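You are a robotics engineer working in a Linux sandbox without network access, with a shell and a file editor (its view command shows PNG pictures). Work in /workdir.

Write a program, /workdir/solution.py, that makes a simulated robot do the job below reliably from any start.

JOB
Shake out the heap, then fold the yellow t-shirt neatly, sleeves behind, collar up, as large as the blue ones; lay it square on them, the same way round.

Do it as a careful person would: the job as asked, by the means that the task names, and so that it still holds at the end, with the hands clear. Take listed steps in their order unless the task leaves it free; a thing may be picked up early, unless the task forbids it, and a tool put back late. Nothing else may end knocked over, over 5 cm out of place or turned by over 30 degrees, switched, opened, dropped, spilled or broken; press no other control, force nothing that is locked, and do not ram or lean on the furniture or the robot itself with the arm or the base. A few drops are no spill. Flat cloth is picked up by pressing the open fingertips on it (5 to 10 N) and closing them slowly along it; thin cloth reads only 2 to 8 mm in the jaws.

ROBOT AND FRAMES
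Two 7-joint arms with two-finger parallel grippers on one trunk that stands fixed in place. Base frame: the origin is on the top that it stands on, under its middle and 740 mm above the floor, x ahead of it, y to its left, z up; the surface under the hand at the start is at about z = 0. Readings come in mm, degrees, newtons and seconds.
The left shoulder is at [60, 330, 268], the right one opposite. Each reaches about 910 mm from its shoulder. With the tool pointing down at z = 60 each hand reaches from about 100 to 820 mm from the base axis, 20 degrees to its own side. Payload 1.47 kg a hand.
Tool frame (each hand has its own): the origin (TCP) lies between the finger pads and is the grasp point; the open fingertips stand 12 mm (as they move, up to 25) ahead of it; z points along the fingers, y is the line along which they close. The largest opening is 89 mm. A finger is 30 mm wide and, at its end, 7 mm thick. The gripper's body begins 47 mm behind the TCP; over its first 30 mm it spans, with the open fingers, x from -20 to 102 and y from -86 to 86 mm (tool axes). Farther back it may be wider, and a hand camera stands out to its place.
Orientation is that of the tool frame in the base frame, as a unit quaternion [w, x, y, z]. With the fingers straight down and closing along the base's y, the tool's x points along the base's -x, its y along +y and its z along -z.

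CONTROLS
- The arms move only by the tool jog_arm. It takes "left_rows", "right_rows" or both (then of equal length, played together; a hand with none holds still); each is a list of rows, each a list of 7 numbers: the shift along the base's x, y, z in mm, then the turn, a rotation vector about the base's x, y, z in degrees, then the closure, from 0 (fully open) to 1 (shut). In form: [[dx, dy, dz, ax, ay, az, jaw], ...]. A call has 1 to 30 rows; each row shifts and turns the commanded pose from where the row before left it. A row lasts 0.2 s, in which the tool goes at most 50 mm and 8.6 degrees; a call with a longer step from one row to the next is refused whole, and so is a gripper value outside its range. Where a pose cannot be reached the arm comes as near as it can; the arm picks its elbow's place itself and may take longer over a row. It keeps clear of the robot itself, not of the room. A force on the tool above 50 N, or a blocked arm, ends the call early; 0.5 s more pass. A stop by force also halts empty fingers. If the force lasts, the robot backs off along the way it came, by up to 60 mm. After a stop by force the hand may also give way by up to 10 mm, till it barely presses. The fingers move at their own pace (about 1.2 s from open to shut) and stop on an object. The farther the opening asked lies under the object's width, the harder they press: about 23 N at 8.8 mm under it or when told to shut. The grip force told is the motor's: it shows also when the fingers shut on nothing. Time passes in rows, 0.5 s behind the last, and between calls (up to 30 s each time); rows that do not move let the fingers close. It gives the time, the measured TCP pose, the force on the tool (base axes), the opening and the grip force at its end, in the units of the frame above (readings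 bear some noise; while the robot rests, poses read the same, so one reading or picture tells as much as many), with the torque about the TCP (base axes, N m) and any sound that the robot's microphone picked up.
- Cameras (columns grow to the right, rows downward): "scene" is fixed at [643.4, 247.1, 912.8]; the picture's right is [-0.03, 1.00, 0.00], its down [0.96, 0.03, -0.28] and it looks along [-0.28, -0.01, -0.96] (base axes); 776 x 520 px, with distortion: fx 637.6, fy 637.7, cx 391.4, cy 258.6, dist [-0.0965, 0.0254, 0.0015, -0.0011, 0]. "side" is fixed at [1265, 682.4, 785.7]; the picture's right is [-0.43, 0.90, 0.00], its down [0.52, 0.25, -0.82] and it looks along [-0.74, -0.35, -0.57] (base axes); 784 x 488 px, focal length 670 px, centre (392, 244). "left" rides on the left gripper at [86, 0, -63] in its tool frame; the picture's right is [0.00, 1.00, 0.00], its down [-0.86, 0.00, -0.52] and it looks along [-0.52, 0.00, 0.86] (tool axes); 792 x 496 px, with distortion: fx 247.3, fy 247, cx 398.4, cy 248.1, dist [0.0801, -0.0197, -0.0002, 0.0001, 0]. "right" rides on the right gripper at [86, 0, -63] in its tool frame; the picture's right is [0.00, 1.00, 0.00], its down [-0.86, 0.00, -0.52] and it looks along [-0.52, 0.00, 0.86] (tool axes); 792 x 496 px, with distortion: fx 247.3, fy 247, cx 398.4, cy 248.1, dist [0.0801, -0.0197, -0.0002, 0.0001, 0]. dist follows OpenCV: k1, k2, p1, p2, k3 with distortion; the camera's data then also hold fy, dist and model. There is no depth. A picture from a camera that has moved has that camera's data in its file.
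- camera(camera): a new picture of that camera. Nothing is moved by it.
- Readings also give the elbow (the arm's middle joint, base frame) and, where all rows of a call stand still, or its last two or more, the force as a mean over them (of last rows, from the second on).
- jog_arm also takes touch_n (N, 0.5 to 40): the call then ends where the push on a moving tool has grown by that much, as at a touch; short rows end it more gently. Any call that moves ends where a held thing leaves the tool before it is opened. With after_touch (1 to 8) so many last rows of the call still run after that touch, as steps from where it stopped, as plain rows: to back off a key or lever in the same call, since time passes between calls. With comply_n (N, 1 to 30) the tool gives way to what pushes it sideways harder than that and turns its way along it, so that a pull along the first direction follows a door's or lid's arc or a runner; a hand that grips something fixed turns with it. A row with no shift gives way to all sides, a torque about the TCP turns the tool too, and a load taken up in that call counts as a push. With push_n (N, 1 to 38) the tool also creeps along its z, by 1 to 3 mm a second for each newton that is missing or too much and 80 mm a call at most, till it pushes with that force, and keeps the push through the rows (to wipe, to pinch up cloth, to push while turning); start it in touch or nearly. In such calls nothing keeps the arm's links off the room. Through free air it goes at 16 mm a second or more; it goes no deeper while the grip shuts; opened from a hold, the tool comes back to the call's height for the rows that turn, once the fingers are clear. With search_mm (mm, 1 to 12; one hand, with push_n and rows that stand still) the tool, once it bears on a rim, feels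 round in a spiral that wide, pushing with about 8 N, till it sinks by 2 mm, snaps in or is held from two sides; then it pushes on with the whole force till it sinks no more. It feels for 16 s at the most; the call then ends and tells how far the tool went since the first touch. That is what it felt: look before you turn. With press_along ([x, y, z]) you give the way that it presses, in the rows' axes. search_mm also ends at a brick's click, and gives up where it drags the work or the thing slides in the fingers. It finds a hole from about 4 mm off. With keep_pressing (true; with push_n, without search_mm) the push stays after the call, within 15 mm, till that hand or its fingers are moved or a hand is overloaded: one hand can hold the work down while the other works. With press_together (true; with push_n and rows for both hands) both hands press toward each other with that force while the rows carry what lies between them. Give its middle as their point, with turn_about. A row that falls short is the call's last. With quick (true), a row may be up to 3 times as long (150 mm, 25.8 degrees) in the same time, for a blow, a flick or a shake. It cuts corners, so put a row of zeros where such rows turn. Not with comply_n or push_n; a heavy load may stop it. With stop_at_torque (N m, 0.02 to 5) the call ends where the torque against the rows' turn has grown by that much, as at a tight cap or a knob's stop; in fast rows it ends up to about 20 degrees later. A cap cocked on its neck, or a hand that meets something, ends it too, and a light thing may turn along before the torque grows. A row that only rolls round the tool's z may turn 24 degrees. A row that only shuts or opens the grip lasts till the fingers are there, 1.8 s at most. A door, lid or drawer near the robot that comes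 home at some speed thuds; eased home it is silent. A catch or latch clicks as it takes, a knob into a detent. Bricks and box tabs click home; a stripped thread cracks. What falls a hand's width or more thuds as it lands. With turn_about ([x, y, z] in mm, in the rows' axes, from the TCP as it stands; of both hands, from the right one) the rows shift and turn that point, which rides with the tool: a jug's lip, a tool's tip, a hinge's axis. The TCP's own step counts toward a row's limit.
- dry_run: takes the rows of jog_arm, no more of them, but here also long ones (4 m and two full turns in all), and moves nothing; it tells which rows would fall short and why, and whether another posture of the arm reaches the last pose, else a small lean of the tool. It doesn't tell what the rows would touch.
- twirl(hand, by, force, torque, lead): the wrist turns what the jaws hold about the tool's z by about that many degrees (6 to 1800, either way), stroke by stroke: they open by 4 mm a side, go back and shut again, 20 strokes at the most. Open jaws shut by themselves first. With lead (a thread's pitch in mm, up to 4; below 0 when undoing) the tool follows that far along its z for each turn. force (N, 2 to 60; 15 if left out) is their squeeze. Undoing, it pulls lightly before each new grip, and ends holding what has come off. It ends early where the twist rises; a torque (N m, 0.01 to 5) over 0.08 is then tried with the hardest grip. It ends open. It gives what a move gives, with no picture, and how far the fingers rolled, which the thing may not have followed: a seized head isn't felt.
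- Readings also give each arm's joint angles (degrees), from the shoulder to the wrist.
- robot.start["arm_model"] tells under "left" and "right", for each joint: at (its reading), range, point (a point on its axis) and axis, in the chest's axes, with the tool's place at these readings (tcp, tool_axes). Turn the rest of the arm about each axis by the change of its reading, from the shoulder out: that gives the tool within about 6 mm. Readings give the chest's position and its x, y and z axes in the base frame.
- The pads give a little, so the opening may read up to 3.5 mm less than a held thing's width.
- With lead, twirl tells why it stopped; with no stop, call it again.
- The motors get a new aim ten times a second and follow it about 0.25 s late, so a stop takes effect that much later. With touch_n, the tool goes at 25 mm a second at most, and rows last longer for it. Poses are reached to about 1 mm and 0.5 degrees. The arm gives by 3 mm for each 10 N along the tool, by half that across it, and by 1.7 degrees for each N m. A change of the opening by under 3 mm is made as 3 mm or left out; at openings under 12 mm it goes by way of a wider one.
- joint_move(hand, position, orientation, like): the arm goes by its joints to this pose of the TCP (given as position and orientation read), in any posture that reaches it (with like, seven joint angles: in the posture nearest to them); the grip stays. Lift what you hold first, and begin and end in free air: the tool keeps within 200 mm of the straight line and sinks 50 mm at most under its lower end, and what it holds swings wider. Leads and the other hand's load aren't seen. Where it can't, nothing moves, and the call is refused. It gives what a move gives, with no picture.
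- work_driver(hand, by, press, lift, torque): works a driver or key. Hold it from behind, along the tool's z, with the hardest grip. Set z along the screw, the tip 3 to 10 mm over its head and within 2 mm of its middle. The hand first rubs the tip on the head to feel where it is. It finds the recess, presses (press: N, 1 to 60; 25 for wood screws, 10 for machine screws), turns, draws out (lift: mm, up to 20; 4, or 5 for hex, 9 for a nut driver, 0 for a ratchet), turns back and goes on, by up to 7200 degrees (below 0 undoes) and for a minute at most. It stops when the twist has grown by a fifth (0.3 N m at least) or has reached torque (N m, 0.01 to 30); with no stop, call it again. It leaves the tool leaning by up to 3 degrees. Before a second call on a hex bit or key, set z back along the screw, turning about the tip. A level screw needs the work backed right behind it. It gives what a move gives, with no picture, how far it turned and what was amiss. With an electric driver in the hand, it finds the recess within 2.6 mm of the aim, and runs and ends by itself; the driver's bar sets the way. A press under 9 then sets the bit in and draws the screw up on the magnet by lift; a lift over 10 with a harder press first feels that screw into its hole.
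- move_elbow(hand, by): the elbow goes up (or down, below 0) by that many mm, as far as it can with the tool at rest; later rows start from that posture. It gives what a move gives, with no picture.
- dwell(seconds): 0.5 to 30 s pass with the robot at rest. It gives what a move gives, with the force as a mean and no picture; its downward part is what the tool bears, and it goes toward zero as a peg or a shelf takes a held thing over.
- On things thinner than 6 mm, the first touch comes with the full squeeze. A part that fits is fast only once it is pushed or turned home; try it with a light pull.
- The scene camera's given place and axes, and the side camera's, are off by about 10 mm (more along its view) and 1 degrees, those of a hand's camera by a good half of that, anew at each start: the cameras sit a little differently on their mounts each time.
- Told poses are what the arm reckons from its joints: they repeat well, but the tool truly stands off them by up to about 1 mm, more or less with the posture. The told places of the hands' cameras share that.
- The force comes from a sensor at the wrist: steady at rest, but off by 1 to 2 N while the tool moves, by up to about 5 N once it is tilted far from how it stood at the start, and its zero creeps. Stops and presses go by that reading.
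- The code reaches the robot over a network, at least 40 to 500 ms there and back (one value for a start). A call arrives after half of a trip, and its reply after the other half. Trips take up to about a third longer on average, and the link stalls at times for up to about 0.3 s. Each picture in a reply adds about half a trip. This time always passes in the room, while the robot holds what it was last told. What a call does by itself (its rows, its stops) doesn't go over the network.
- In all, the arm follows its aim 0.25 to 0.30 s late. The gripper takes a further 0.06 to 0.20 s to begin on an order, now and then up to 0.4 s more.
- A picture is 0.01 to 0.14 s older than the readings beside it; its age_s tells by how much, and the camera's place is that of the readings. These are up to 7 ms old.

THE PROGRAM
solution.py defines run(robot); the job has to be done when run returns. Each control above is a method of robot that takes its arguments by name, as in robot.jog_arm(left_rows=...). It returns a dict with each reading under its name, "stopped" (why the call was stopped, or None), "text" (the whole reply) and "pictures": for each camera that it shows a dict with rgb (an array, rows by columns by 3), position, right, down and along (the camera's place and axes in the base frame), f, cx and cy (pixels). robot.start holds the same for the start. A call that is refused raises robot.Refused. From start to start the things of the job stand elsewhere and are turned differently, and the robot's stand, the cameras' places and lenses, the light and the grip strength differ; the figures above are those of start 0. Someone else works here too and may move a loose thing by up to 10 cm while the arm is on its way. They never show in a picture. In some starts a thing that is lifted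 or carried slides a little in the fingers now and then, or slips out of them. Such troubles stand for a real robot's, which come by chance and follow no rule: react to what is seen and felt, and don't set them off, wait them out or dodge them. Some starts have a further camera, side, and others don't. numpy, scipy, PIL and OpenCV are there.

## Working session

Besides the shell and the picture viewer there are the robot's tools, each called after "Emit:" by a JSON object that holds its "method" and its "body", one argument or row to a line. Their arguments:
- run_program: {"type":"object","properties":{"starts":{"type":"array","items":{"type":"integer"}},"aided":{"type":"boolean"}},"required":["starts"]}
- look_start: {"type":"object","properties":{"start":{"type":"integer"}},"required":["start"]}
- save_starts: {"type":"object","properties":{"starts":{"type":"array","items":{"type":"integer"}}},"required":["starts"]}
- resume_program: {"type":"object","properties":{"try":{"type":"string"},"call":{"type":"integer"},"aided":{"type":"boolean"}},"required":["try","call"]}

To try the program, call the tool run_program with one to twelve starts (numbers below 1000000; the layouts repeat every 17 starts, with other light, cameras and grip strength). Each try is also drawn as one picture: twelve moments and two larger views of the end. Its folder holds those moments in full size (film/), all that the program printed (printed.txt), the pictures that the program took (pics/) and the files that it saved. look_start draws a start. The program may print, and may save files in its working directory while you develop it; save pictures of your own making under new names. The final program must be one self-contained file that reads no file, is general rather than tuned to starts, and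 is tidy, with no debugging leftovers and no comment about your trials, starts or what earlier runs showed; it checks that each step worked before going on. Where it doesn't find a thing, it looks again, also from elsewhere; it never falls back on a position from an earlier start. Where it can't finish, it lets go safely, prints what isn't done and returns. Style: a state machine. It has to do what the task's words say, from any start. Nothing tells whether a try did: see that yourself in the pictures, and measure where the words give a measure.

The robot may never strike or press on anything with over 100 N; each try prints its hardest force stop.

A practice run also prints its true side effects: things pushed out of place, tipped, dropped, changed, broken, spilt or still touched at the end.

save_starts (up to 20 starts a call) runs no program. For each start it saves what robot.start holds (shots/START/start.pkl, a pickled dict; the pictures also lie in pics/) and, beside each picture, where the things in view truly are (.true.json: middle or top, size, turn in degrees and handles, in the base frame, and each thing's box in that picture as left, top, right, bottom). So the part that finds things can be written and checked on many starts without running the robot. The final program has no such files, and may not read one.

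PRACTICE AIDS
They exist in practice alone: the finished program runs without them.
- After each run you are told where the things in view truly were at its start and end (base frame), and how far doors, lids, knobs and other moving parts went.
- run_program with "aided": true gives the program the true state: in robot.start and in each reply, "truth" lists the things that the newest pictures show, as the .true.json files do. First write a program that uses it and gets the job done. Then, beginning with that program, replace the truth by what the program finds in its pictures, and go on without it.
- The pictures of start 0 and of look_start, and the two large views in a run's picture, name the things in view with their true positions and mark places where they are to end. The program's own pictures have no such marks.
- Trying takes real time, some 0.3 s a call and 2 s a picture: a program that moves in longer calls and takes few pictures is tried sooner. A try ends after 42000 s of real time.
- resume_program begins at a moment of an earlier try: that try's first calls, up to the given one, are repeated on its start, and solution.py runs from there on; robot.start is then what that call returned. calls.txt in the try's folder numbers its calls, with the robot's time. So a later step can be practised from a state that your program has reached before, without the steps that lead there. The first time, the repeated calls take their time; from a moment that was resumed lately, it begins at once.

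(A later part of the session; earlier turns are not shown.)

```bash
cd /workdir; export OPENBLAS_NUM_THREADS=1; cat dev/views.py; cat dev/aid.py | head -70; cat /tmp/f4.py | head -60; grep -a -n -B8 "FACE" runs/031_start109/printed.txt | grep -a -E "camera|FACE|NECK" | cut -c1-120
```

```text
"""views of a logged run, with shifts and blinds"""
import sys; sys.path.insert(0,'/workdir/dev')
from lib import *
import os
def run_views(run,startno):
    d='/workdir/runs/'+run; files=sorted(glob.glob(d+'/pics/*.png'),key=lambda f:int(os.path.basename(f).split('_')[0]))
    first=[f for f in files if os.path.basename(f).startswith('000_')]; files=[f for f in files if f not in first]
    s=start(startno); arms=arms_of(s); shifts={h:camera_shift(View(s['pictures'][h]),s[h+'_width']) for h in HANDS}
    out=[]; k=0; now=s
    for n,(name,args,r) in enumerate(recs(d+'/log.pkl'),1):
        if 'left_position' in r: now=r
        if name!='camera': continue
        cam=args['camera']; f=files[k]; k+=1; assert cam in f,(f,cam)
        def load(f=f,cam=cam,now=now):
            v=loadview(f); v.position+=shifts.get(cam,np.zeros(3))@v.axes; v.name=os.path.basename(f)
            def pose(h):
                w,x,y,z=now[h+'_orientation']; fr=Rotation.from_quat([x,y,z,w]).as_matrix(); return now[h+'_position']+TIP*fr[:,2],fr
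            sp={h:arms[h].spheres(np.radians(now[h+'_joint angles'])[None])[0] for h in HANDS}
            v.blinds=np.concatenate([POLE_SPHERES]+[own_blinds(sp[h],*pose(h)) if h==cam else with_radii(sp[h],RADII+14) for h in HANDS]); return v
        out.append((n,cam,load,r.get('truth')))
    return out
def seen(run):
    out=[]
    for tag,origin,step,bits,shape,truth,n in recs(f'/workdir/runs/{run}/seen.pkl'):
        out.append((tag,Outline(Grid(origin,step),np.unpackbits(bits)[:shape[0]*shape[1]].reshape(shape)>0),truth,n))
    return out
"""logging wrapper round the robot"""
import sys; sys.path.insert(0,'/workdir/dev')
from lib import *
class Logged:
    def __init__(s,robot):
        s.r=robot; s.start=robot.start; s.Refused=robot.Refused; s.t0=s.tl=time.time(); s.n=0; s.f=open('log.pkl','wb'); s.yellow=None; s.blue=''; s.t=0; s.note(robot.start)
        print('clock',time.strftime('%H:%M:%S'))
    def note(s,r):
        for t in r.get('truth') or []:
            if 'yellow' in t['name']: s.yellow=t
        blue=[t for t in r.get('truth') or [] if 'blue' in t['name']]
        if blue: t=max(blue,key=lambda t:t['centre'][2]); s.blue='BLUE %s %s'%(t['centre'],t['yaw']+90)
    def __getattr__(s,name):
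        def f(**k):
            t=time.time(); think=t-s.tl
            try: r=getattr(s.r,name)(**k)
            except s.Refused as e: print('REFUSED',name,e,flush=True); s.tl=time.time(); raise
            if name=='dry_run': print('  DRY',r['text'][:400].replace('\n',' | '),flush=True); s.tl=time.time(); return r
            s.n+=1; s.note(r); s.tl=time.time()
            pickle.dump((name,k,{a:b for a,b in r.items() if a!='pictures'}),s.f); s.f.flush()
            dt=(r.get('time') or s.t)-s.t; s.t+=dt; rows=k.get('left_rows') or k.get('right_rows') or []
            print(s.n,name,k.get('camera') or k.get('hand') or len(rows),'push'*('push_n' in k),'| think %.1f real %.0f/%.0f t %.1f(+%.1f)'%(think,s.tl-t,s.tl-s.t0,s.t,dt),r['stopped'] or '',
              *([f"{h[0]}{np.round(r[h+'_position']).astype(int).tolist()} w{r[h+'_width']:.1f} f{norm(np.array(r[h+'_force'])):.0f}" for h in HANDS] if 'left_position' in r else []),
              *(['dq %.0f'%np.abs(np.array(k['like'])-r[k['hand']+'_joint angles']).max()] if name=='joint_move' else []),flush=True)
            return r
        return f
def true_pile(truth):
    if not any('blue' in t['name'] for t in truth): return Pile([-300,200,0],heading(45),(330,330),41)
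    t=max([t for t in truth if 'blue' in t['name']],key=lambda t:t['centre'][2])
    return Pile(t['centre'],heading(t['yaw']+90),t['size'][:2],41)
def chart_picture(chart,outline=None,marks=()):
    im=np.ascontiguousarray(chart.merged(lambda rgb:rgb,0)[...,::-1]); im=np.clip(im*(110/max(np.median(im[chart.source>=0]),1)),0,255).astype('u1')
    if outline is not None: im[tuple(np.round(chart.index(outline.rim)).astype(int).T[::-1])]=(0,0,255)
    im=np.ascontiguousarray(im.transpose(1,0,2)[::-1,::-1]); n=len(im)-1
    for name,p in marks:
        i=chart.index(p); c=(int(n-i[1]),int(n-i[0])); cv2.circle(im,c,3,(255,0,0),-1); cv2.putText(im,name,(c[0]+4,c[1]-4),0,.45,(255,255,255),1)
    return im
import sys; sys.path.insert(0,'/workdir/dev')
from faces import *
FRONT,BACK=((48,56,64,72,82),62),((130,200,400),46)
def find_seam(views,frame,lowest,height,kind,parts=5,w=4,play=(30,26)):
    radii,span=kind
    line=np.arange(-110,111.0); cells=frame.at(np.stack(np.meshgrid(line,line),-1)+lowest)+height*UP
    best=(0.0,np.zeros(2))
    for view in views:
        probes=cells[110:170:20,70:151:20].reshape(-1,3)
        if not (unhidden(view.position,probes,view.blinds).all() and view.holds(view.project(probes)).all()): continue
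        shade=cv2.GaussianBlur(cv2.remap(np.log(view.rgb.mean(2,dtype=np.float32)+5),view.project(cells),None,cv2.INTER_CUBIC),(0,0),0.7)
        for r in radii:
            darkness=[]
            for a in np.linspace(-span,span,60)/r:
                n=np.array([np.sin(a),-np.cos(a)])
                inner,on,outer=(cv2.getRectSubPix(shade,(2*play[0]+1,2*play[1]+1),(np.array([110,110+r])+(r+d)*n).tolist()) for d in (-w,0,w))
                darkness.append(np.clip(np.minimum(inner,outer)-on,-0.06,0.12))
            c=np.mean([ndi.maximum_filter(p.mean(0),3) for p in np.array_split(darkness,parts)],0)
            best=max(best,(c.max(),np.array(np.unravel_index(c.argmax(),c.shape))[::-1]-play),key=by_cost)
    return best
def mk(vs):
    out=[]
    for d in vs: v=View.__new__(View); v.__dict__.update(d); out.append(v)
    return out
D=sorted(faces(),key=lambda d:d[3]>0); F=np.array([d[3]<0 for d in D]); I=lambda a:(np.array(a)*1000).round().astype(int)
for k in (1,2):
    s=I([find_seam(v[:k],fr,(0,LENGTH-66),5,FRONT)[0] for _,_,fr,x,v in D]); print('front seam',s[F],s[~F])
    r=[find_seam(v[:k],fr,(0,LENGTH-30),5,BACK,3,5) for _,_,fr,x,v in D]; s=I([a[0] for a in r]); print('back seam ',s[F],s[~F])
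print([a[1].tolist() for a in r])
packs,piles=pickle.load(open('/workdir/data/packs.pkl','rb'))
for run,n,own,ang,size,z,vs in packs:
    b=Box(own,ang,size); h=62 if z>35 else 22; r=find_seam(mk(vs),b,(0,52),h,FRONT); print(run[-2:],n,I(r[0]),r[1].tolist(),'old',I(find_collar(mk(vs),b,(0,size[1]/2),h,30)[0]),end=' | ')
print()
for run,n,own,ang,size,z,vs in piles:
    bs=[Box(own,ang,size).facing(ang+t) for t in (0,90,180,270)]
    r=[find_seam(mk(vs),b,(0,b.size[1]/2-60),41,FRONT) for b in bs]
    print(run,I([a[0] for a in r]),r[0][1],'old',I([find_collar(mk(vs),b,(0,b.size[1]/2),41)[0] for b in bs]))
124-87 camera left  | think 0.0 real 2/2893 t 196.7(+0.0) 
125-88 camera scene  | think 0.0 real 3/2895 t 196.7(+0.0) 
128-91 camera right  | think 0.0 real 2/2914 t 203.4(+0.0) 
129-92 camera left  | think 0.0 real 2/2916 t 203.4(+0.0) 
130-93 camera scene  | think 0.0 real 3/2919 t 203.4(+0.0) 
131-  NECK top 473 contrast 0.025
132:  FACE 1 cross 140 call 93 frame [ 599.  -202.6] 150.5
166-118 camera right  | think 0.0 real 2/3481 t 263.1(+0.0) 
167-119 camera scene  | think 0.0 real 2/3484 t 263.1(+0.0) 
168-  NECK top 473 contrast 0.029
170-121 camera left  | think 0.0 real 2/3490 t 266.1(+0.0) 
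171-122 camera right  | think 0.0 real 2/3493 t 266.1(+0.0) 
172-123 camera scene  | think 0.0 real 2/3495 t 266.1(+0.0) 
173-  NECK top 473 contrast 0.040
174:  FACE -1 cross 132 call 123 frame [573.8  10.6] 215.7
240-170 camera left  | think 0.0 real 2/4602 t 382.3(+0.0) 
241-171 camera right  | think 0.0 real 2/4604 t 382.3(+0.0) 
242-172 camera scene  | think 0.0 real 2/4607 t 382.3(+0.0) 
243-  NECK top 473 contrast 0.066
244:  FACE -1 cross -121 call 172 frame [584.6  -0.1] 213.2
306-216 camera scene  | think 0.1 real 2/5956 t 489.5(+0.0) 
310-220 camera left  | think 0.0 real 2/5993 t 502.2(+0.0) 
311-221 camera right  | think 0.1 real 3/5996 t 502.2(+0.0) 
312-222 camera scene  | think 0.0 real 2/5999 t 502.2(+0.0) 
313-  NECK top 473 contrast 0.040
314:  FACE -1 cross 141 call 222 frame [576.5 -16.1] 214.3
377-268 camera left  | think 0.0 real 2/7077 t 616.2(+0.0) 
378-269 camera right  | think 0.0 real 2/7079 t 616.2(+0.0) 
379-270 camera scene  | think 0.0 real 2/7081 t 616.2(+0.0) 
381-272 camera left  | think 0.0 real 2/7091 t 621.0(+0.0) 
382-273 camera right  | think 0.0 real 2/7093 t 621.0(+0.0) 
383-274 camera scene  | think 0.0 real 2/7095 t 621.0(+0.0) 
384-  NECK top 473 contrast 0.073
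385:  FACE -1 cross -136 call 274 frame [580.4  -6.3] 215.8
```

```bash
cd /workdir; export OPENBLAS_NUM_THREADS=1; cat dev/faces.py; cat > /tmp/g1.py <<'E'
import sys; sys.path.insert(0,'/workdir/dev')
from views import *
import re
out=[]
for st in (106,109,111,113,116):
    run=f'031_start{st}'; vs=run_views(run,st)
    for m in re.finditer(r'FACE (-?1) cross (-?\d+) call (\d+) frame \[\s*(-?[\d.]+)\s+(-?[\d.]+)\s*\] (-?[\d.]+)',open(f'/workdir/runs/{run}/printed.txt',errors='ignore').read()):
        n=int(m[3]); fr=Frame([float(m[4]),float(m[5]),0],float(m[6]))
        v=[l() for k,c,l,t in vs if n-2<=k<n]
        out.append((run,n,fr,int(m[2]),[x.__dict__ for x in v]))
pickle.dump(out,open('/workdir/data/faces2.pkl','wb'))
ims=[]
for run,n,fr,x,v in out:
    for d in v:
        w=View.__new__(View); w.__dict__.update(d)
        line=np.arange(-110,111.0); cells=fr.at(np.stack(np.meshgrid(line,-line[30:-20]+LENGTH-NECK_DEPTH),-1))+5*UP
        im=cv2.remap(w.rgb,w.project(cells),None,cv2.INTER_CUBIC)[...,::-1]; im=np.clip(im*(120/np.median(im[...,1])),0,255).astype('u1').copy()
        cv2.putText(im,'%s %d %d %.3f'%(run[-3:],n,x,find_neckline([w],fr,LENGTH,5)),(2,165),0,.45,(255,255,255),1); ims.append(im)
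while len(ims)%6: ims.append(0*ims[0])
cv2.imwrite('/tmp/m.jpg',np.vstack([np.hstack(ims[i:i+6]) for i in range(0,len(ims),6)]))
E
python /tmp/g1.py
```

```text
import sys; sys.path.insert(0,'/workdir/dev')
from lib import *
def faces():
    for run,n,origin,angle,x,vs in pickle.load(open('/workdir/data/faces.pkl','rb')):
        views=[]
        for d in vs:
            v=View.__new__(View); v.__dict__.update(d); views.append(v)
        yield run,n,Frame(origin,angle),x,views
def patch(v,fr,cy=LENGTH-40,half=(105,75),step=.9,h=5):
    g=np.stack(np.meshgrid(np.arange(-half[0],half[0],step),cy+np.arange(half[1],-half[1],-step)),-1); P=fr.at(g.reshape(-1,2)).reshape(*g.shape[:2],3)+h*UP
    im=cv2.remap(v.rgb,v.project(P),None,cv2.INTER_CUBIC)[...,::-1].astype(float); return np.clip(im*150/np.median(im[len(im)//2:,:,1]),0,255).astype('u1').copy()
if __name__=='__main__':
    ims=[]
    for run,n,fr,x,views in sorted(faces(),key=lambda d:d[3]>0):
        v=views[0]; im=patch(v,fr); e=fr.local(v.position)-[0,LENGTH-40]
        cv2.putText(im,'%s %d %s %d,%d,%d'%(run[-2:],n,'B' if x>0 else 'F',*e,v.position[2]),(2,160),0,.45,(255,255,255),1); ims.append(im)
    while len(ims)%7: ims.append(ims[0]*0)
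    cv2.imwrite('/tmp/m.jpg',np.vstack([np.hstack(ims[i:i+7]) for i in range(0,len(ims),7)]),[1,93])
```

View /tmp/m.jpg

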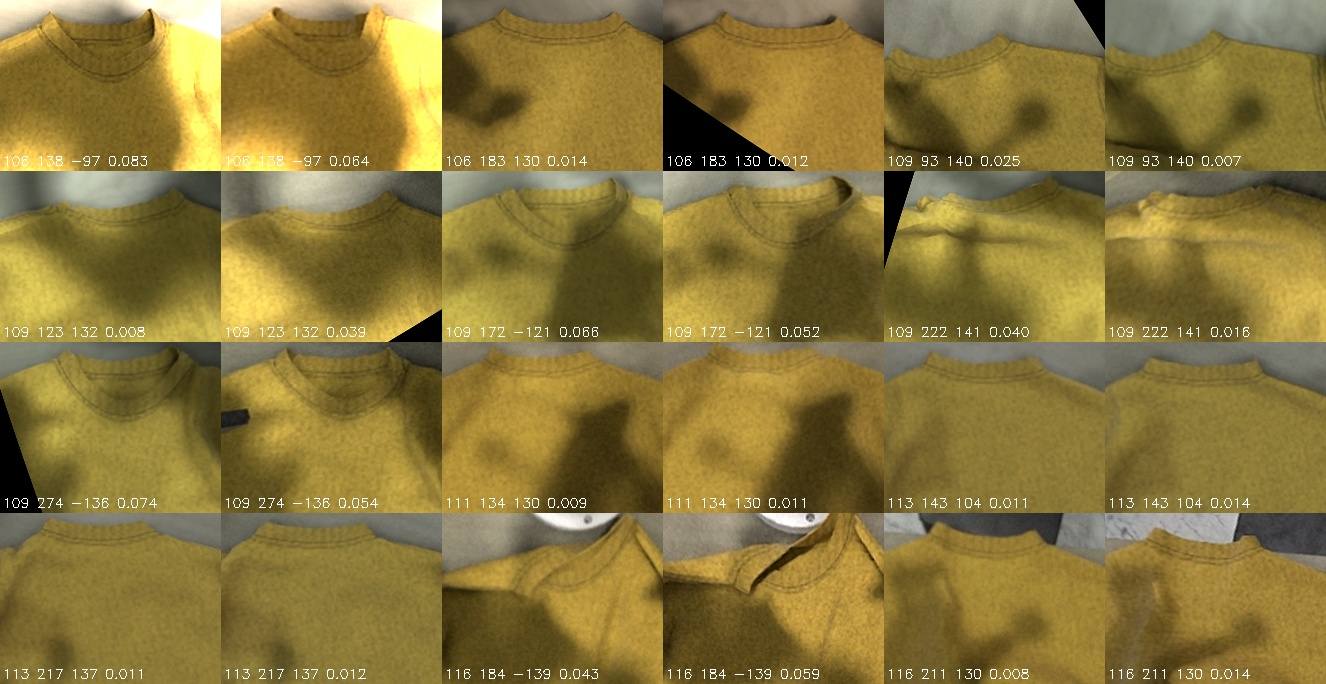

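```bash
cd /workdir; export OPENBLAS_NUM_THREADS=1; cat dev/lib.py; cat > /tmp/g2.py <<'E'
import sys; sys.path.insert(0,'/workdir/dev')
from faces import *
D=[(r,n,fr,x,v) for r,n,fr,x,v in faces()]
for run,n,fr,x,vs in pickle.load(open('/workdir/data/faces2.pkl','rb')):
    out=[]
    for d in vs: w=View.__new__(View); w.__dict__.update(d); out.append(w)
    D.append((run,n,fr,x,out))
class R:
    axes=np.eye(3); wall=1e4
    def on_table(s,p): return 0*p[...,0]+100
res=[]
for run,n,fr,x,v in D:
    o=Chart(fr.at((0,350)),200,v[:2],R(),4).outline(yellowness)
    tops=[300+o.extent(fr.at((out,300)),fr.up) for out in (-20,0,20)]
    nape=np.min(tops)
    res.append((x>0,run[-3:],n,nape,[find_neckline(v[:2],fr,t,5) for t in (LENGTH,nape+11,nape+5,nape)]))
for r in sorted(res): print(r[:4],(np.array(r[4])*1000).round())
E
python /tmp/g2.py
```

```text
import glob,pickle,json,sys,time
exec(compile(''.join(open(f).read() for f in sorted(glob.glob('/workdir/src/[a-z]_*.py'))),'/tmp/all_src.py','exec'))
open('/tmp/all_src.py','w').write(''.join(open(f).read() for f in sorted(glob.glob('/workdir/src/[a-z]_*.py'))))
np.set_printoptions(precision=1,suppress=True,linewidth=160)
ROOMS={**{i:(45,1019,442) for i in(0,1,8,11)},**{i:(-45,519,543) for i in(3,4,5,12,13,16)},**{i:(-45,618,542) for i in(2,6,7,10)},9:(-45,718,543),14:(135,310,440),15:(45,420,440)}
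def start(i): return pickle.load(open(f'/workdir/shots/{i}/start.pkl','rb'))
def arms_of(s): return {h:Arm(s['arm_model'][h],np.array(s['chest position']),h=='left') for h in HANDS}
def loadview(f):
    p=json.load(open(f.replace('.png','.json'))); p['rgb']=cv2.imread(f)[...,::-1].copy(); return View(p)
def recs(f):
    with open(f,'rb') as fh:
        while True:
            try: yield pickle.load(fh)
            except EOFError: return
(False, '106', 138, np.float64(461.0)) [83. 83. 83. 83.]
(False, '109', 172, np.float64(466.0)) [66. 66. 66. 66.]
(False, '109', 274, np.float64(466.0)) [74. 76. 57. 57.]
(False, '116', 184, np.float64(450.0)) [59. 59. 59. 26.]
(np.False_, 'rt0', 147, np.float64(457.0)) [89. 89. 89. 89.]
(np.False_, 'rt8', 100, np.float64(463.0)) [69. 69. 69. 69.]
(np.False_, 'rt8', 124, np.float64(465.0)) [81. 81. 81. 81.]
(np.False_, 'rt8', 147, np.float64(466.0)) [ 81. 103.  81.  81.]
(np.False_, 't36', 109, np.float64(436.0)) [34. 34. 33. 32.]
(np.False_, 't36', 434, np.float64(451.0)) [57. 57. 57. 42.]
(np.False_, 't38', 171, np.float64(467.0)) [80. 80. 80. 80.]
(np.False_, 't43', 127, np.float64(462.0)) [84. 84. 84. 84.]
(True, '106', 183, np.float64(462.0)) [14. 14. 14. 14.]
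(True, '109', 93, np.float64(436.0)) [25.  8.  6.  6.]
(True, '109', 123, np.float64(448.0)) [39. 17. 17. 17.]
(True, '109', 222, np.float64(456.0)) [40. 40. 40. 29.]
(True, '111', 134, np.float64(471.0)) [11. 11. 11. 11.]
(True, '113', 143, np.float64(464.0)) [14. 14. 14. 14.]
(True, '113', 217, np.float64(472.0)) [12. 12. 12. 12.]
(True, '116', 211, np.float64(462.0)) [14. 14. 14. 14.]
(np.True_, 'rt0', 199, np.float64(463.0)) [12. 12. 12. 12.]
(np.True_, 'rt2', 90, np.float64(451.0)) [15.  8.  8. 11.]
(np.True_, 'rt2', 115, np.float64(461.0)) [12. 12. 12. 12.]
(np.True_, 'rt2', 140, np.float64(472.0)) [9. 9. 9. 9.]
(np.True_, 'rt2', 247, np.float64(468.0)) [14. 14. 14. 14.]
(np.True_, 'rt2', 267, np.float64(470.0)) [15. 15. 15. 12.]
(np.True_, 'rt3', 150, np.float64(468.0)) [13. 13. 13. 13.]
(np.True_, 'rt3', 196, np.float64(467.0)) [8. 8. 8. 8.]
(np.True_, 'rt5', 99, np.float64(463.0)) [15. 15. 15. 15.]
(np.True_, 'rt5', 159, np.float64(459.0)) [13. 13. 12. 12.]
(np.True_, 'rt8', 183, np.float64(466.0)) [12. 12. 12. 12.]
(np.True_, 'rt9', 112, np.float64(457.0)) [8. 8. 8. 8.]
(np.True_, 'rt9', 161, np.float64(452.0)) [17.  9.  8.  8.]
(np.True_, 't34', 138, np.float64(443.0)) [29. 12. 12. 12.]
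(np.True_, 't34', 165, np.float64(459.0)) [14. 14. 14. 14.]
(np.True_, 't35', 60, np.float64(436.0)) [12. 13. 13. 13.]
(np.True_, 't35', 88, np.float64(463.0)) [11. 11. 11. 11.]
(np.True_, 't35', 379, np.float64(465.0)) [16. 16. 16. 16.]
(np.True_, 't36', 134, np.float64(472.0)) [14. 14. 14. 14.]
(np.True_, 't38', 103, np.float64(449.0)) [23. 18. 13. 13.]
(np.True_, 't38', 147, np.float64(456.0)) [11. 11. 11. 11.]
(np.True_, 't38', 195, np.float64(471.0)) [17. 17. 17. 17.]
(np.True_, 't43', 160, np.float64(450.0)) [10. 10. 10. 13.]
(np.True_, 't43', 204, np.float64(457.0)) [12. 12. 12. 12.]
```

```bash
cd /workdir; export OPENBLAS_NUM_THREADS=1; cat dev/sheet.py; python dev/sheet.py 4 400 runs/031_start113/c0[67].jpg runs/031_start113/c1[0-5].jpg runs/031_start106/c0[89].jpg runs/031_start106/c1[0-2].jpg; ls runs/031_start106/c*.jpg
```

```text
import sys,glob,cv2,numpy as np
def sheet(files,cols=6,size=300,out='/tmp/m.jpg'):
    ims=[cv2.resize(cv2.imread(f),(size,size),interpolation=cv2.INTER_AREA) for f in files]
    while len(ims)%cols: ims.append(ims[0]*0)
    cv2.imwrite(out,np.vstack([np.hstack(ims[i:i+cols]) for i in range(0,len(ims),cols)]))
if __name__=='__main__':
    sheet([f for p in sys.argv[3:] for f in sorted(glob.glob(p))],int(sys.argv[1]),int(sys.argv[2]))
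runs/031_start106/c01.jpg
runs/031_start106/c02.jpg
runs/031_start106/c03.jpg
runs/031_start106/c04.jpg
runs/031_start106/c05.jpg
runs/031_start106/c06.jpg
runs/031_start106/c07.jpg
runs/031_start106/c08.jpg
runs/031_start106/c09.jpg
runs/031_start106/c10.jpg
```

View /tmp/m.jpg

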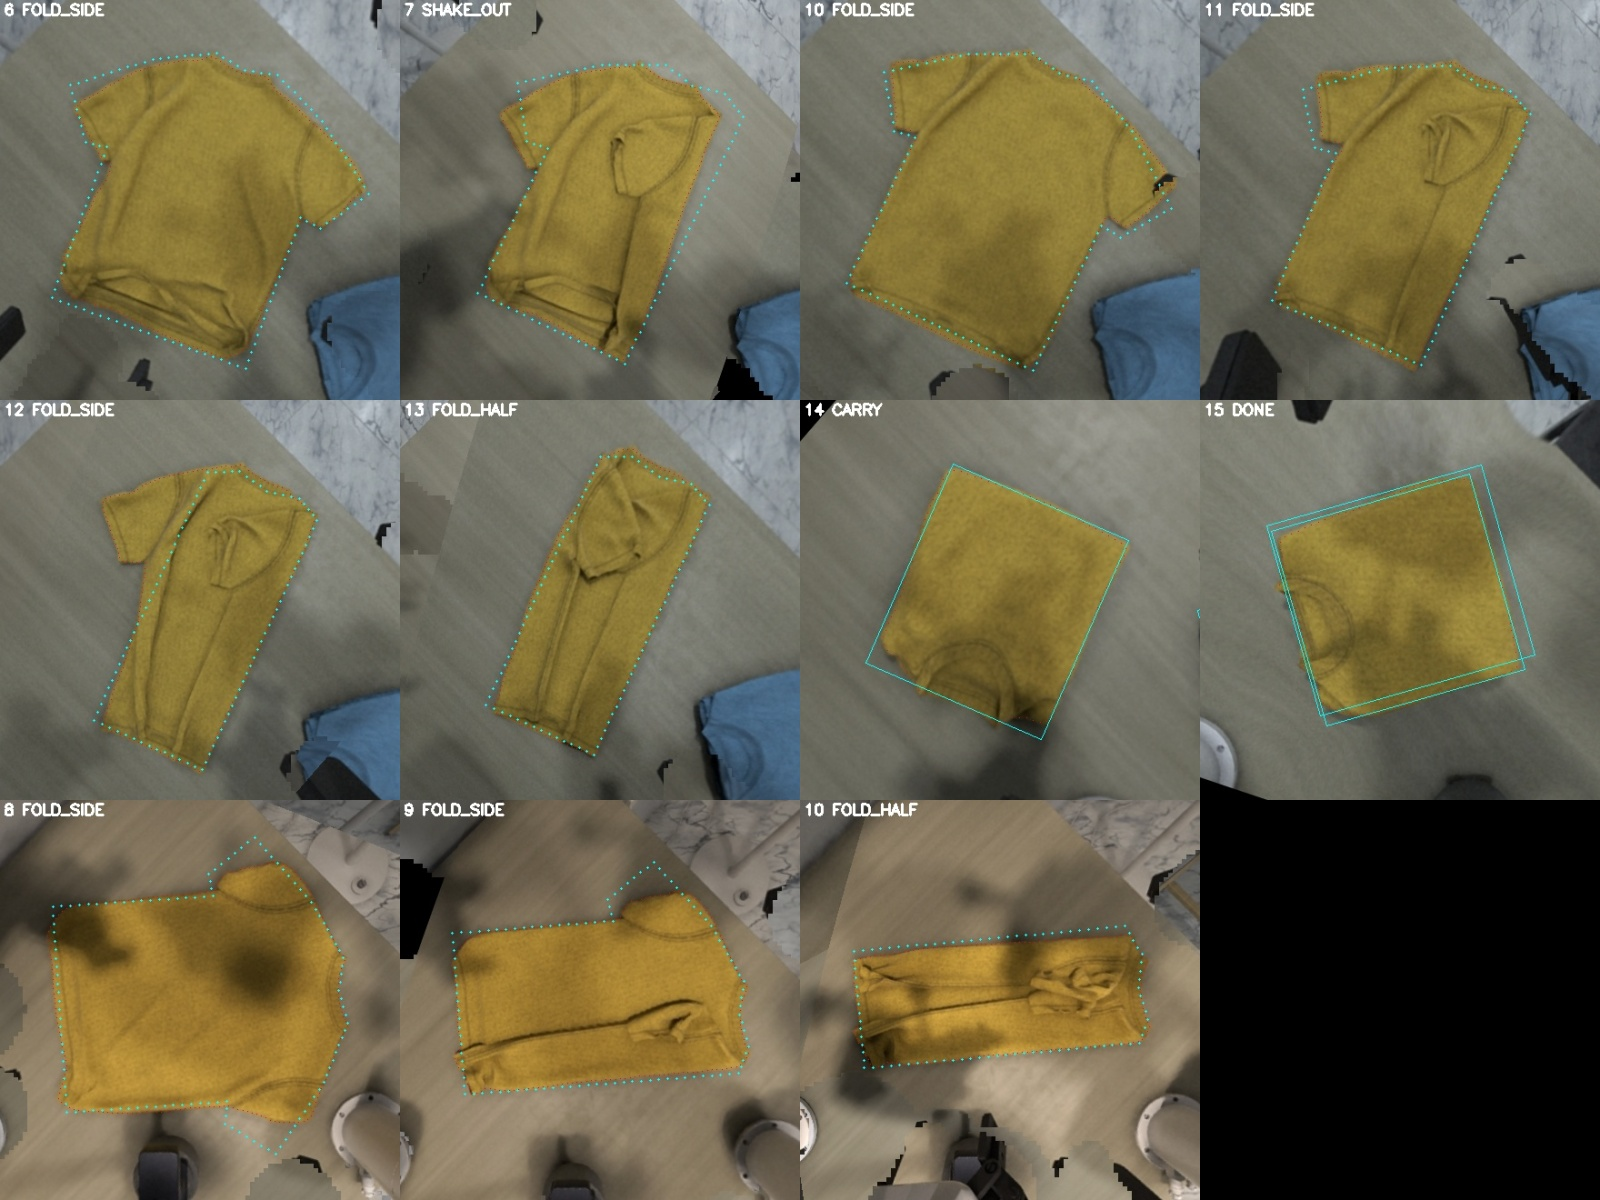

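```bash
cd /workdir; export OPENBLAS_NUM_THREADS=1; grep -a "    TRUE" runs/031_start111/printed.txt runs/031_start113/printed.txt | cut -c1-420; tail -5 runs/031_start111/printed.txt | cut -c1-300; ls runs/031_start111/pics | tail -12; ls runs/031_start111/film; cat /tmp/p4.py
```

```text
runs/031_start111/printed.txt:    TRUE {'centre': [567.0, -118.0, 16.0], 'size': None, 'yaw': None, 'top_z': 42.0, 'neck': [674.0, -80.0, 4.0], 'corners': [[716.0, -146.0, 2.0], [642.0, 14.0, 2.0], [428.0, -68.0, 8.0], [516.0, -253.0, 19.0]]} BLUE [-164.0, 121.0, 31.0] 61.0
runs/031_start111/printed.txt:    TRUE {'centre': [-189.0, 91.0, 51.0], 'size': None, 'yaw': None, 'top_z': 101.0, 'neck': [-106.0, 207.0, 43.0], 'corners': [[-125.0, -43.0, 9.0], [-50.0, 138.0, 54.0], [-210.0, 245.0, 60.0], [-315.0, 77.0, 85.0]]} BLUE [-158.0, 128.0, 31.0] 58.0
runs/031_start111/printed.txt:    TRUE {'centre': [-184.0, 105.0, 51.0], 'size': None, 'yaw': None, 'top_z': 94.0, 'neck': [-102.0, 219.0, 43.0], 'corners': [[-128.0, -31.0, 12.0], [-28.0, 160.0, 50.0], [-203.0, 262.0, 43.0], [-317.0, 87.0, 70.0]]} BLUE [-158.0, 128.0, 31.0] 58.0
runs/031_start113/printed.txt:    TRUE {'centre': [352.0, 441.0, 13.0], 'size': None, 'yaw': None, 'top_z': 36.0, 'neck': [228.0, 492.0, 2.0], 'corners': [[490.0, 499.0, 15.0], [291.0, 568.0, 17.0], [214.0, 382.0, 2.0], [408.0, 302.0, 10.0]]} BLUE [265.0, 83.0, 31.0] 107.0
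runs/031_start113/printed.txt:    TRUE {'centre': [258.0, 78.0, 55.0], 'size': None, 'yaw': None, 'top_z': 75.0, 'neck': [228.0, 203.0, 33.0], 'corners': [[322.0, 210.0, 72.0], [143.0, 169.0, 60.0], [181.0, -51.0, 49.0], [389.0, 5.0, 56.0]]} BLUE [265.0, 83.0, 31.0] 107.0
  NECK top 120 contrast 0.075
  NECK top 120 contrast 0.075
  PACKET at [ -2.2 -11. ] turn -2.4 size [234.7 240.4] want [215.6 245.6] misfit 17 {'size': 0.87, 'sticking out': 0.8, 'corners': 0.86, 'collar': 0.4} own [-168.3  113.9] 56.4 pile [-160.7  122.1] 58.8 clock 5984
    TRUE {'centre': [-184.0, 105.0, 51.0], 'size': None, 'yaw': None, 'top_z': 94.0, 'neck': [-102.0, 219.0, 43.0], 'corners': [[-128.0, -31.0, 12.0], [-28.0, 160.0, 50.0], [-203.0, 262.0, 43.0], [-317.0, 87.0, 70.0]]} BLUE [-158.0, 128.0, 31.0] 58.0
done
258_right.json
258_right.png
261_left.json
261_left.png
263_side.json
263_side.png
273_right.json
273_right.png
274_left.json
274_left.png
275_scene.json
275_scene.png
00_0s.png
01_30s.png
02_47s.png
03_89s.png
04_112s.png
05_139s.png
06_172s.png
07_225s.png
08_270s.png
09_342s.png
10_416s.png
11_474s.png
import sys; sys.path.insert(0,'/workdir/dev')
from views import *
import re
ims=[]
for run,no,calls in [('025_start36',36,(192,227,247,263)),('025_start43',43,(261,291))]:
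    V=run_views(run,no); room=Room(*ROOMS[no%17])
    lines=open(f'/workdir/runs/{run}/printed.txt',errors='ignore').read().split('\n'); last=0
    for i,l in enumerate(lines):
        m=re.match(r'(\d+) camera',l)
        if m: last=int(m[1])
        if 'PACKET at' in l and last in calls:
            own=np.array(re.search(r'own \[([^\]]*)\] ([\d.]+)',l)[1].split()+[0],float); ang=float(re.search(r'own \[([^\]]*)\] ([\d.]+)',l)[2])
            T=eval(re.search(r'\{.*\}',lines[i+1])[0]); v=[load() for n,cam,load,_ in V if last-3<n<=last][0]; print(last,T['size'],T['top_z'],lines[i+1][-60:])
            fr=Frame(own,ang); line=np.arange(-190,190,.8); h=55 if T['centre'][2]>35 else 14
            cells=fr.at(np.stack(np.meshgrid(line,-line),-1))+h*UP; im=cv2.remap(v.rgb,v.project(cells),None,cv2.INTER_CUBIC)[...,::-1]; im=np.clip(im*(150/np.median(im.max(2))),0,255).astype('u1').copy()
            for p in T['corners']:
                p=np.array(p); q=fr.local(v.position+(p-v.position)*(v.position[2]-h)/(v.position[2]-p[2])); cv2.circle(im,(int((q[0]+190)/.8),int((190-q[1])/.8)),3,(0,0,255),-1)
            cv2.rectangle(im,(int(82.5/.8),int(68/.8)),(int(297.5/.8),int(312/.8)),(255,255,255),1); cv2.putText(im,f'{no} {last}',(5,20),0,.6,(255,255,255),2); ims.append(im)
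cv2.imwrite('/tmp/m.jpg',np.vstack([np.hstack(ims[:3]),np.hstack(ims[3:6])]))
```

```bash
cd /workdir; export OPENBLAS_NUM_THREADS=1; ls runs/031_start111/pics/*.png | tail -22 | xargs -n1 basename | tr '\n' ' '; cat > /tmp/p5.py <<'E'
import sys; sys.path.insert(0,'/workdir/dev')
from views import *
import re
ims=[]
for run,no in [('031_start111',111),('031_start113',113),('031_start106',106)]:
    V=run_views(run,no)
    lines=open(f'/workdir/runs/{run}/printed.txt',errors='ignore').read().split('\n'); last=0
    for i,l in enumerate(lines):
        m=re.match(r'(\d+) camera',l)
        if m: last=int(m[1])
        if 'PACKET at' in l or 'not neat' in l:
            v,T=[(load(),t) for n,cam,load,t in V if last-3<n<=last][0]; T=[t for t in T if 'yellow' in t['name']][0]
            if 'PACKET' in l: own=np.array(re.search(r'own \[([^\]]*)\] ([\d.]+)',l)[1].split()+[0],float); ang=float(re.search(r'own \[([^\]]*)\] ([\d.]+)',l)[2])
            else: own,ang=np.array(T['centre'])*[1,1,0],95
            fr=Frame(own,ang); line=np.arange(-190,190,.8); h=55 if T['centre'][2]>35 else 14
            cells=fr.at(np.stack(np.meshgrid(line,-line),-1))+h*UP; im=cv2.remap(v.rgb,v.project(cells),None,cv2.INTER_CUBIC)[...,::-1]; im=np.clip(im*(150/np.median(im.max(2))),0,255).astype('u1').copy()
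            for p in T['corners']:
                p=np.array(p); q=fr.local(v.position+(p-v.position)*(v.position[2]-h)/(v.position[2]-p[2])); cv2.circle(im,(int((q[0]+190)/.8),int((190-q[1])/.8)),3,(0,0,255),-1)
            cv2.rectangle(im,(int(82.5/.8),int(68/.8)),(int(297.5/.8),int(312/.8)),(255,255,255),1); cv2.putText(im,f'{no} {last} eye {fr.local(v.position).round()} {v.position[2]:.0f}',(5,20),0,.6,(255,255,255),2); ims.append(im)
cv2.imwrite('/tmp/m.jpg',np.vstack([np.hstack(ims[:3]),np.hstack(ims[3:6])]))
E
python /tmp/p5.py
```

```text
209_left.png 212_side.png 219_right.png 220_left.png 221_scene.png 226_left.png 227_right.png 228_scene.png 233_left.png 234_right.png 237_left.png 241_side.png 248_right.png 249_left.png 250_scene.png 257_left.png 258_right.png 261_left.png 263_side.png 273_right.png 274_left.png 275_scene.png 
```

View /tmp/m.jpg

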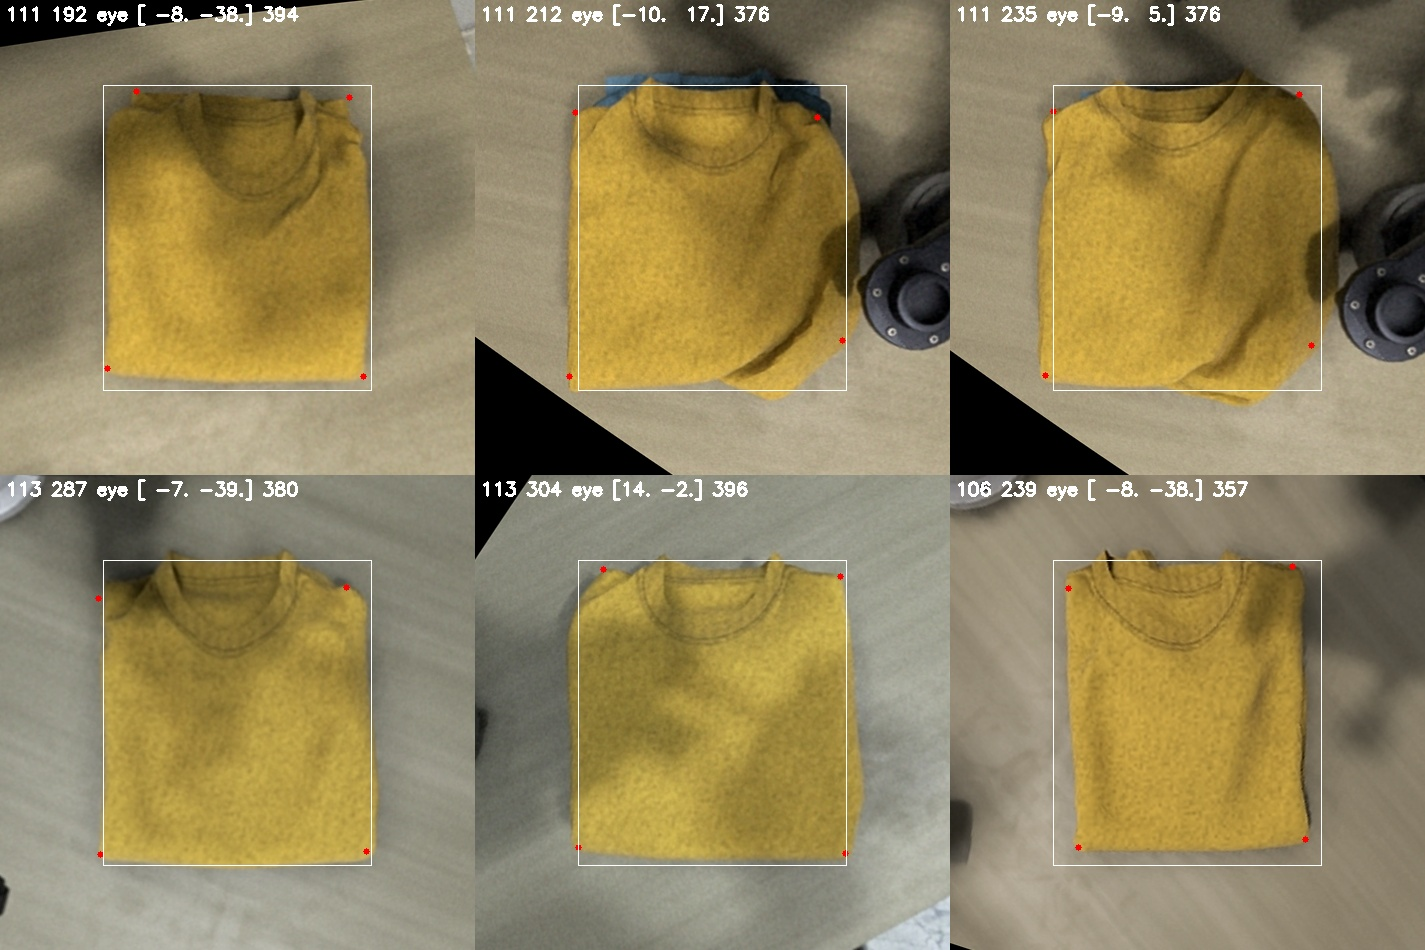

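```bash
cd /workdir; export OPENBLAS_NUM_THREADS=1; cat dev/z.py; sed -n '/TAKE 14/,/PACKET at/p' runs/031_start111/printed.txt | cut -c1-220; python dev/z.py 2 780 031_start111/pics/241_side.png 031_start111/pics/248_right.png 031_start111/pics/249_left.png 031_start111/pics/263_side.png
```

```text
import sys,cv2,glob,numpy as np
sys.path.insert(0,'/workdir/dev')
from pm import mont
items=[]
for a in sys.argv[3:]:
    g,*crop=a.split(':')
    for f in sorted(glob.glob('/workdir/runs/'+g)):
        im=cv2.imread(f)
        if crop: x0,y0,x1,y1=map(int,crop[0].split(',')); im=im[y0:y1,x0:x1]
        items.append((np.clip(im*min(115/np.median(im),2.5),0,255).astype('u1'),f.split('/runs/')[1][:3]+' '+f.split('/')[-1][:-4]))
mont(items,int(sys.argv[1]),int(sys.argv[2]))
  TAKE 14 keys strain 1.0 cost 8 l[614, -7, 16]>[-187, 214, 65] lean 21 r[680, -140, 14]>[-77, 156, 64] lean 14
193 joint_move left  | think 5.3 real 21/4875 t 398.2(+8.1)  l[605, -3, 144] w88.7 f1 r[248, -142, 266] w88.4 f1 dq 2
194 joint_move right  | think 0.0 real 7/4882 t 400.5(+2.3)  l[605, -4, 144] w88.7 f1 r[680, -305, 286] w88.4 f0 dq 1
195 joint_move right  | think 0.0 real 5/4887 t 402.2(+1.7)  l[604, -4, 144] w88.7 f1 r[684, -148, 144] w88.4 f1 dq 1
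  DRY every row is in reach
196 camera left  | think 0.0 real 2/4890 t 402.2(+0.0) 
  AIM left [7.5 0. ] 0s
197 camera right  | think 0.4 real 3/4894 t 402.2(+0.0) 
  AIM right [7.5 3. ] 0s
198 jog_arm 5  | think 0.4 real 39/4933 t 405.9(+3.7)  l[613, -4, 42] w56.0 f1 r[690, -144, 40] w56.3 f1
199 jog_arm 4 push | think 0.0 real 81/5014 t 408.4(+2.5)  l[610, -26, 37] w6.4 f3 r[668, -139, 34] w6.7 f3
  PINCH l w6.4 z13 r w6.7 z10 0s
200 camera left  | think 0.0 real 7/5021 t 408.4(+0.0) 
201 jog_arm 28  | think 0.0 real 294/5315 t 415.6(+7.2)  l[-303, 39, 272] w5.2 f2 r[-176, -8, 270] w4.1 f1
202 jog_arm 11  | think 0.0 real 175/5490 t 419.4(+3.8)  l[-198, 215, 87] w4.9 f2 r[-67, 157, 86] w4.1 f0
203 camera side  | think 0.0 real 8/5498 t 419.4(+0.0) 
204 jog_arm 7  | think 0.0 real 86/5584 t 421.6(+2.2)  l[-208, 260, 192] w88.7 f0 r[-33, 168, 191] w88.7 f1
checking the folded shirt
205 joint_move right  | think 1.4 real 11/5597 t 425.1(+3.5)  l[-208, 260, 192] w88.7 f0 r[261, -3, 192] w88.7 f0 dq 1
206 joint_move right  | think 0.0 real 7/5603 t 427.2(+2.1)  l[-208, 260, 192] w88.7 f0 r[298, -128, 232] w88.7 f0 dq 0
207 joint_move left  | think 0.0 real 8/5611 t 429.9(+2.7)  l[231, 125, 231] w88.7 f1 r[299, -128, 232] w88.7 f0 dq 3
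208 joint_move right  | think 0.0 real 5/5616 t 431.4(+1.5)  l[231, 125, 232] w88.7 f1 r[139, 1, 504] w88.7 f0 dq 2
209 joint_move right  | think 0.0 real 8/5624 t 434.0(+2.6)  l[231, 125, 232] w88.7 f1 r[-104, 140, 286] w88.7 f0 dq 1
210 camera right  | think 0.0 real 2/5626 t 434.0(+0.0) 
211 camera left  | think 0.0 real 2/5628 t 434.0(+0.0) 
212 camera scene  | think 0.0 real 2/5630 t 434.0(+0.0) 
  NECK top 117 contrast 0.072
  NECK top 117 contrast 0.072
  PACKET at [ -1.1 -22.7] turn -1.9 size [228.  233.7] want [215.6 245.6] misfit 25 {'size': 0.56, 'sticking out': 0.68, 'corners': 0.87, 'collar': 0.41} own [-173.4  103.3] 56.9 pile [-160.7  122.1] 58.8 clock 5592
```

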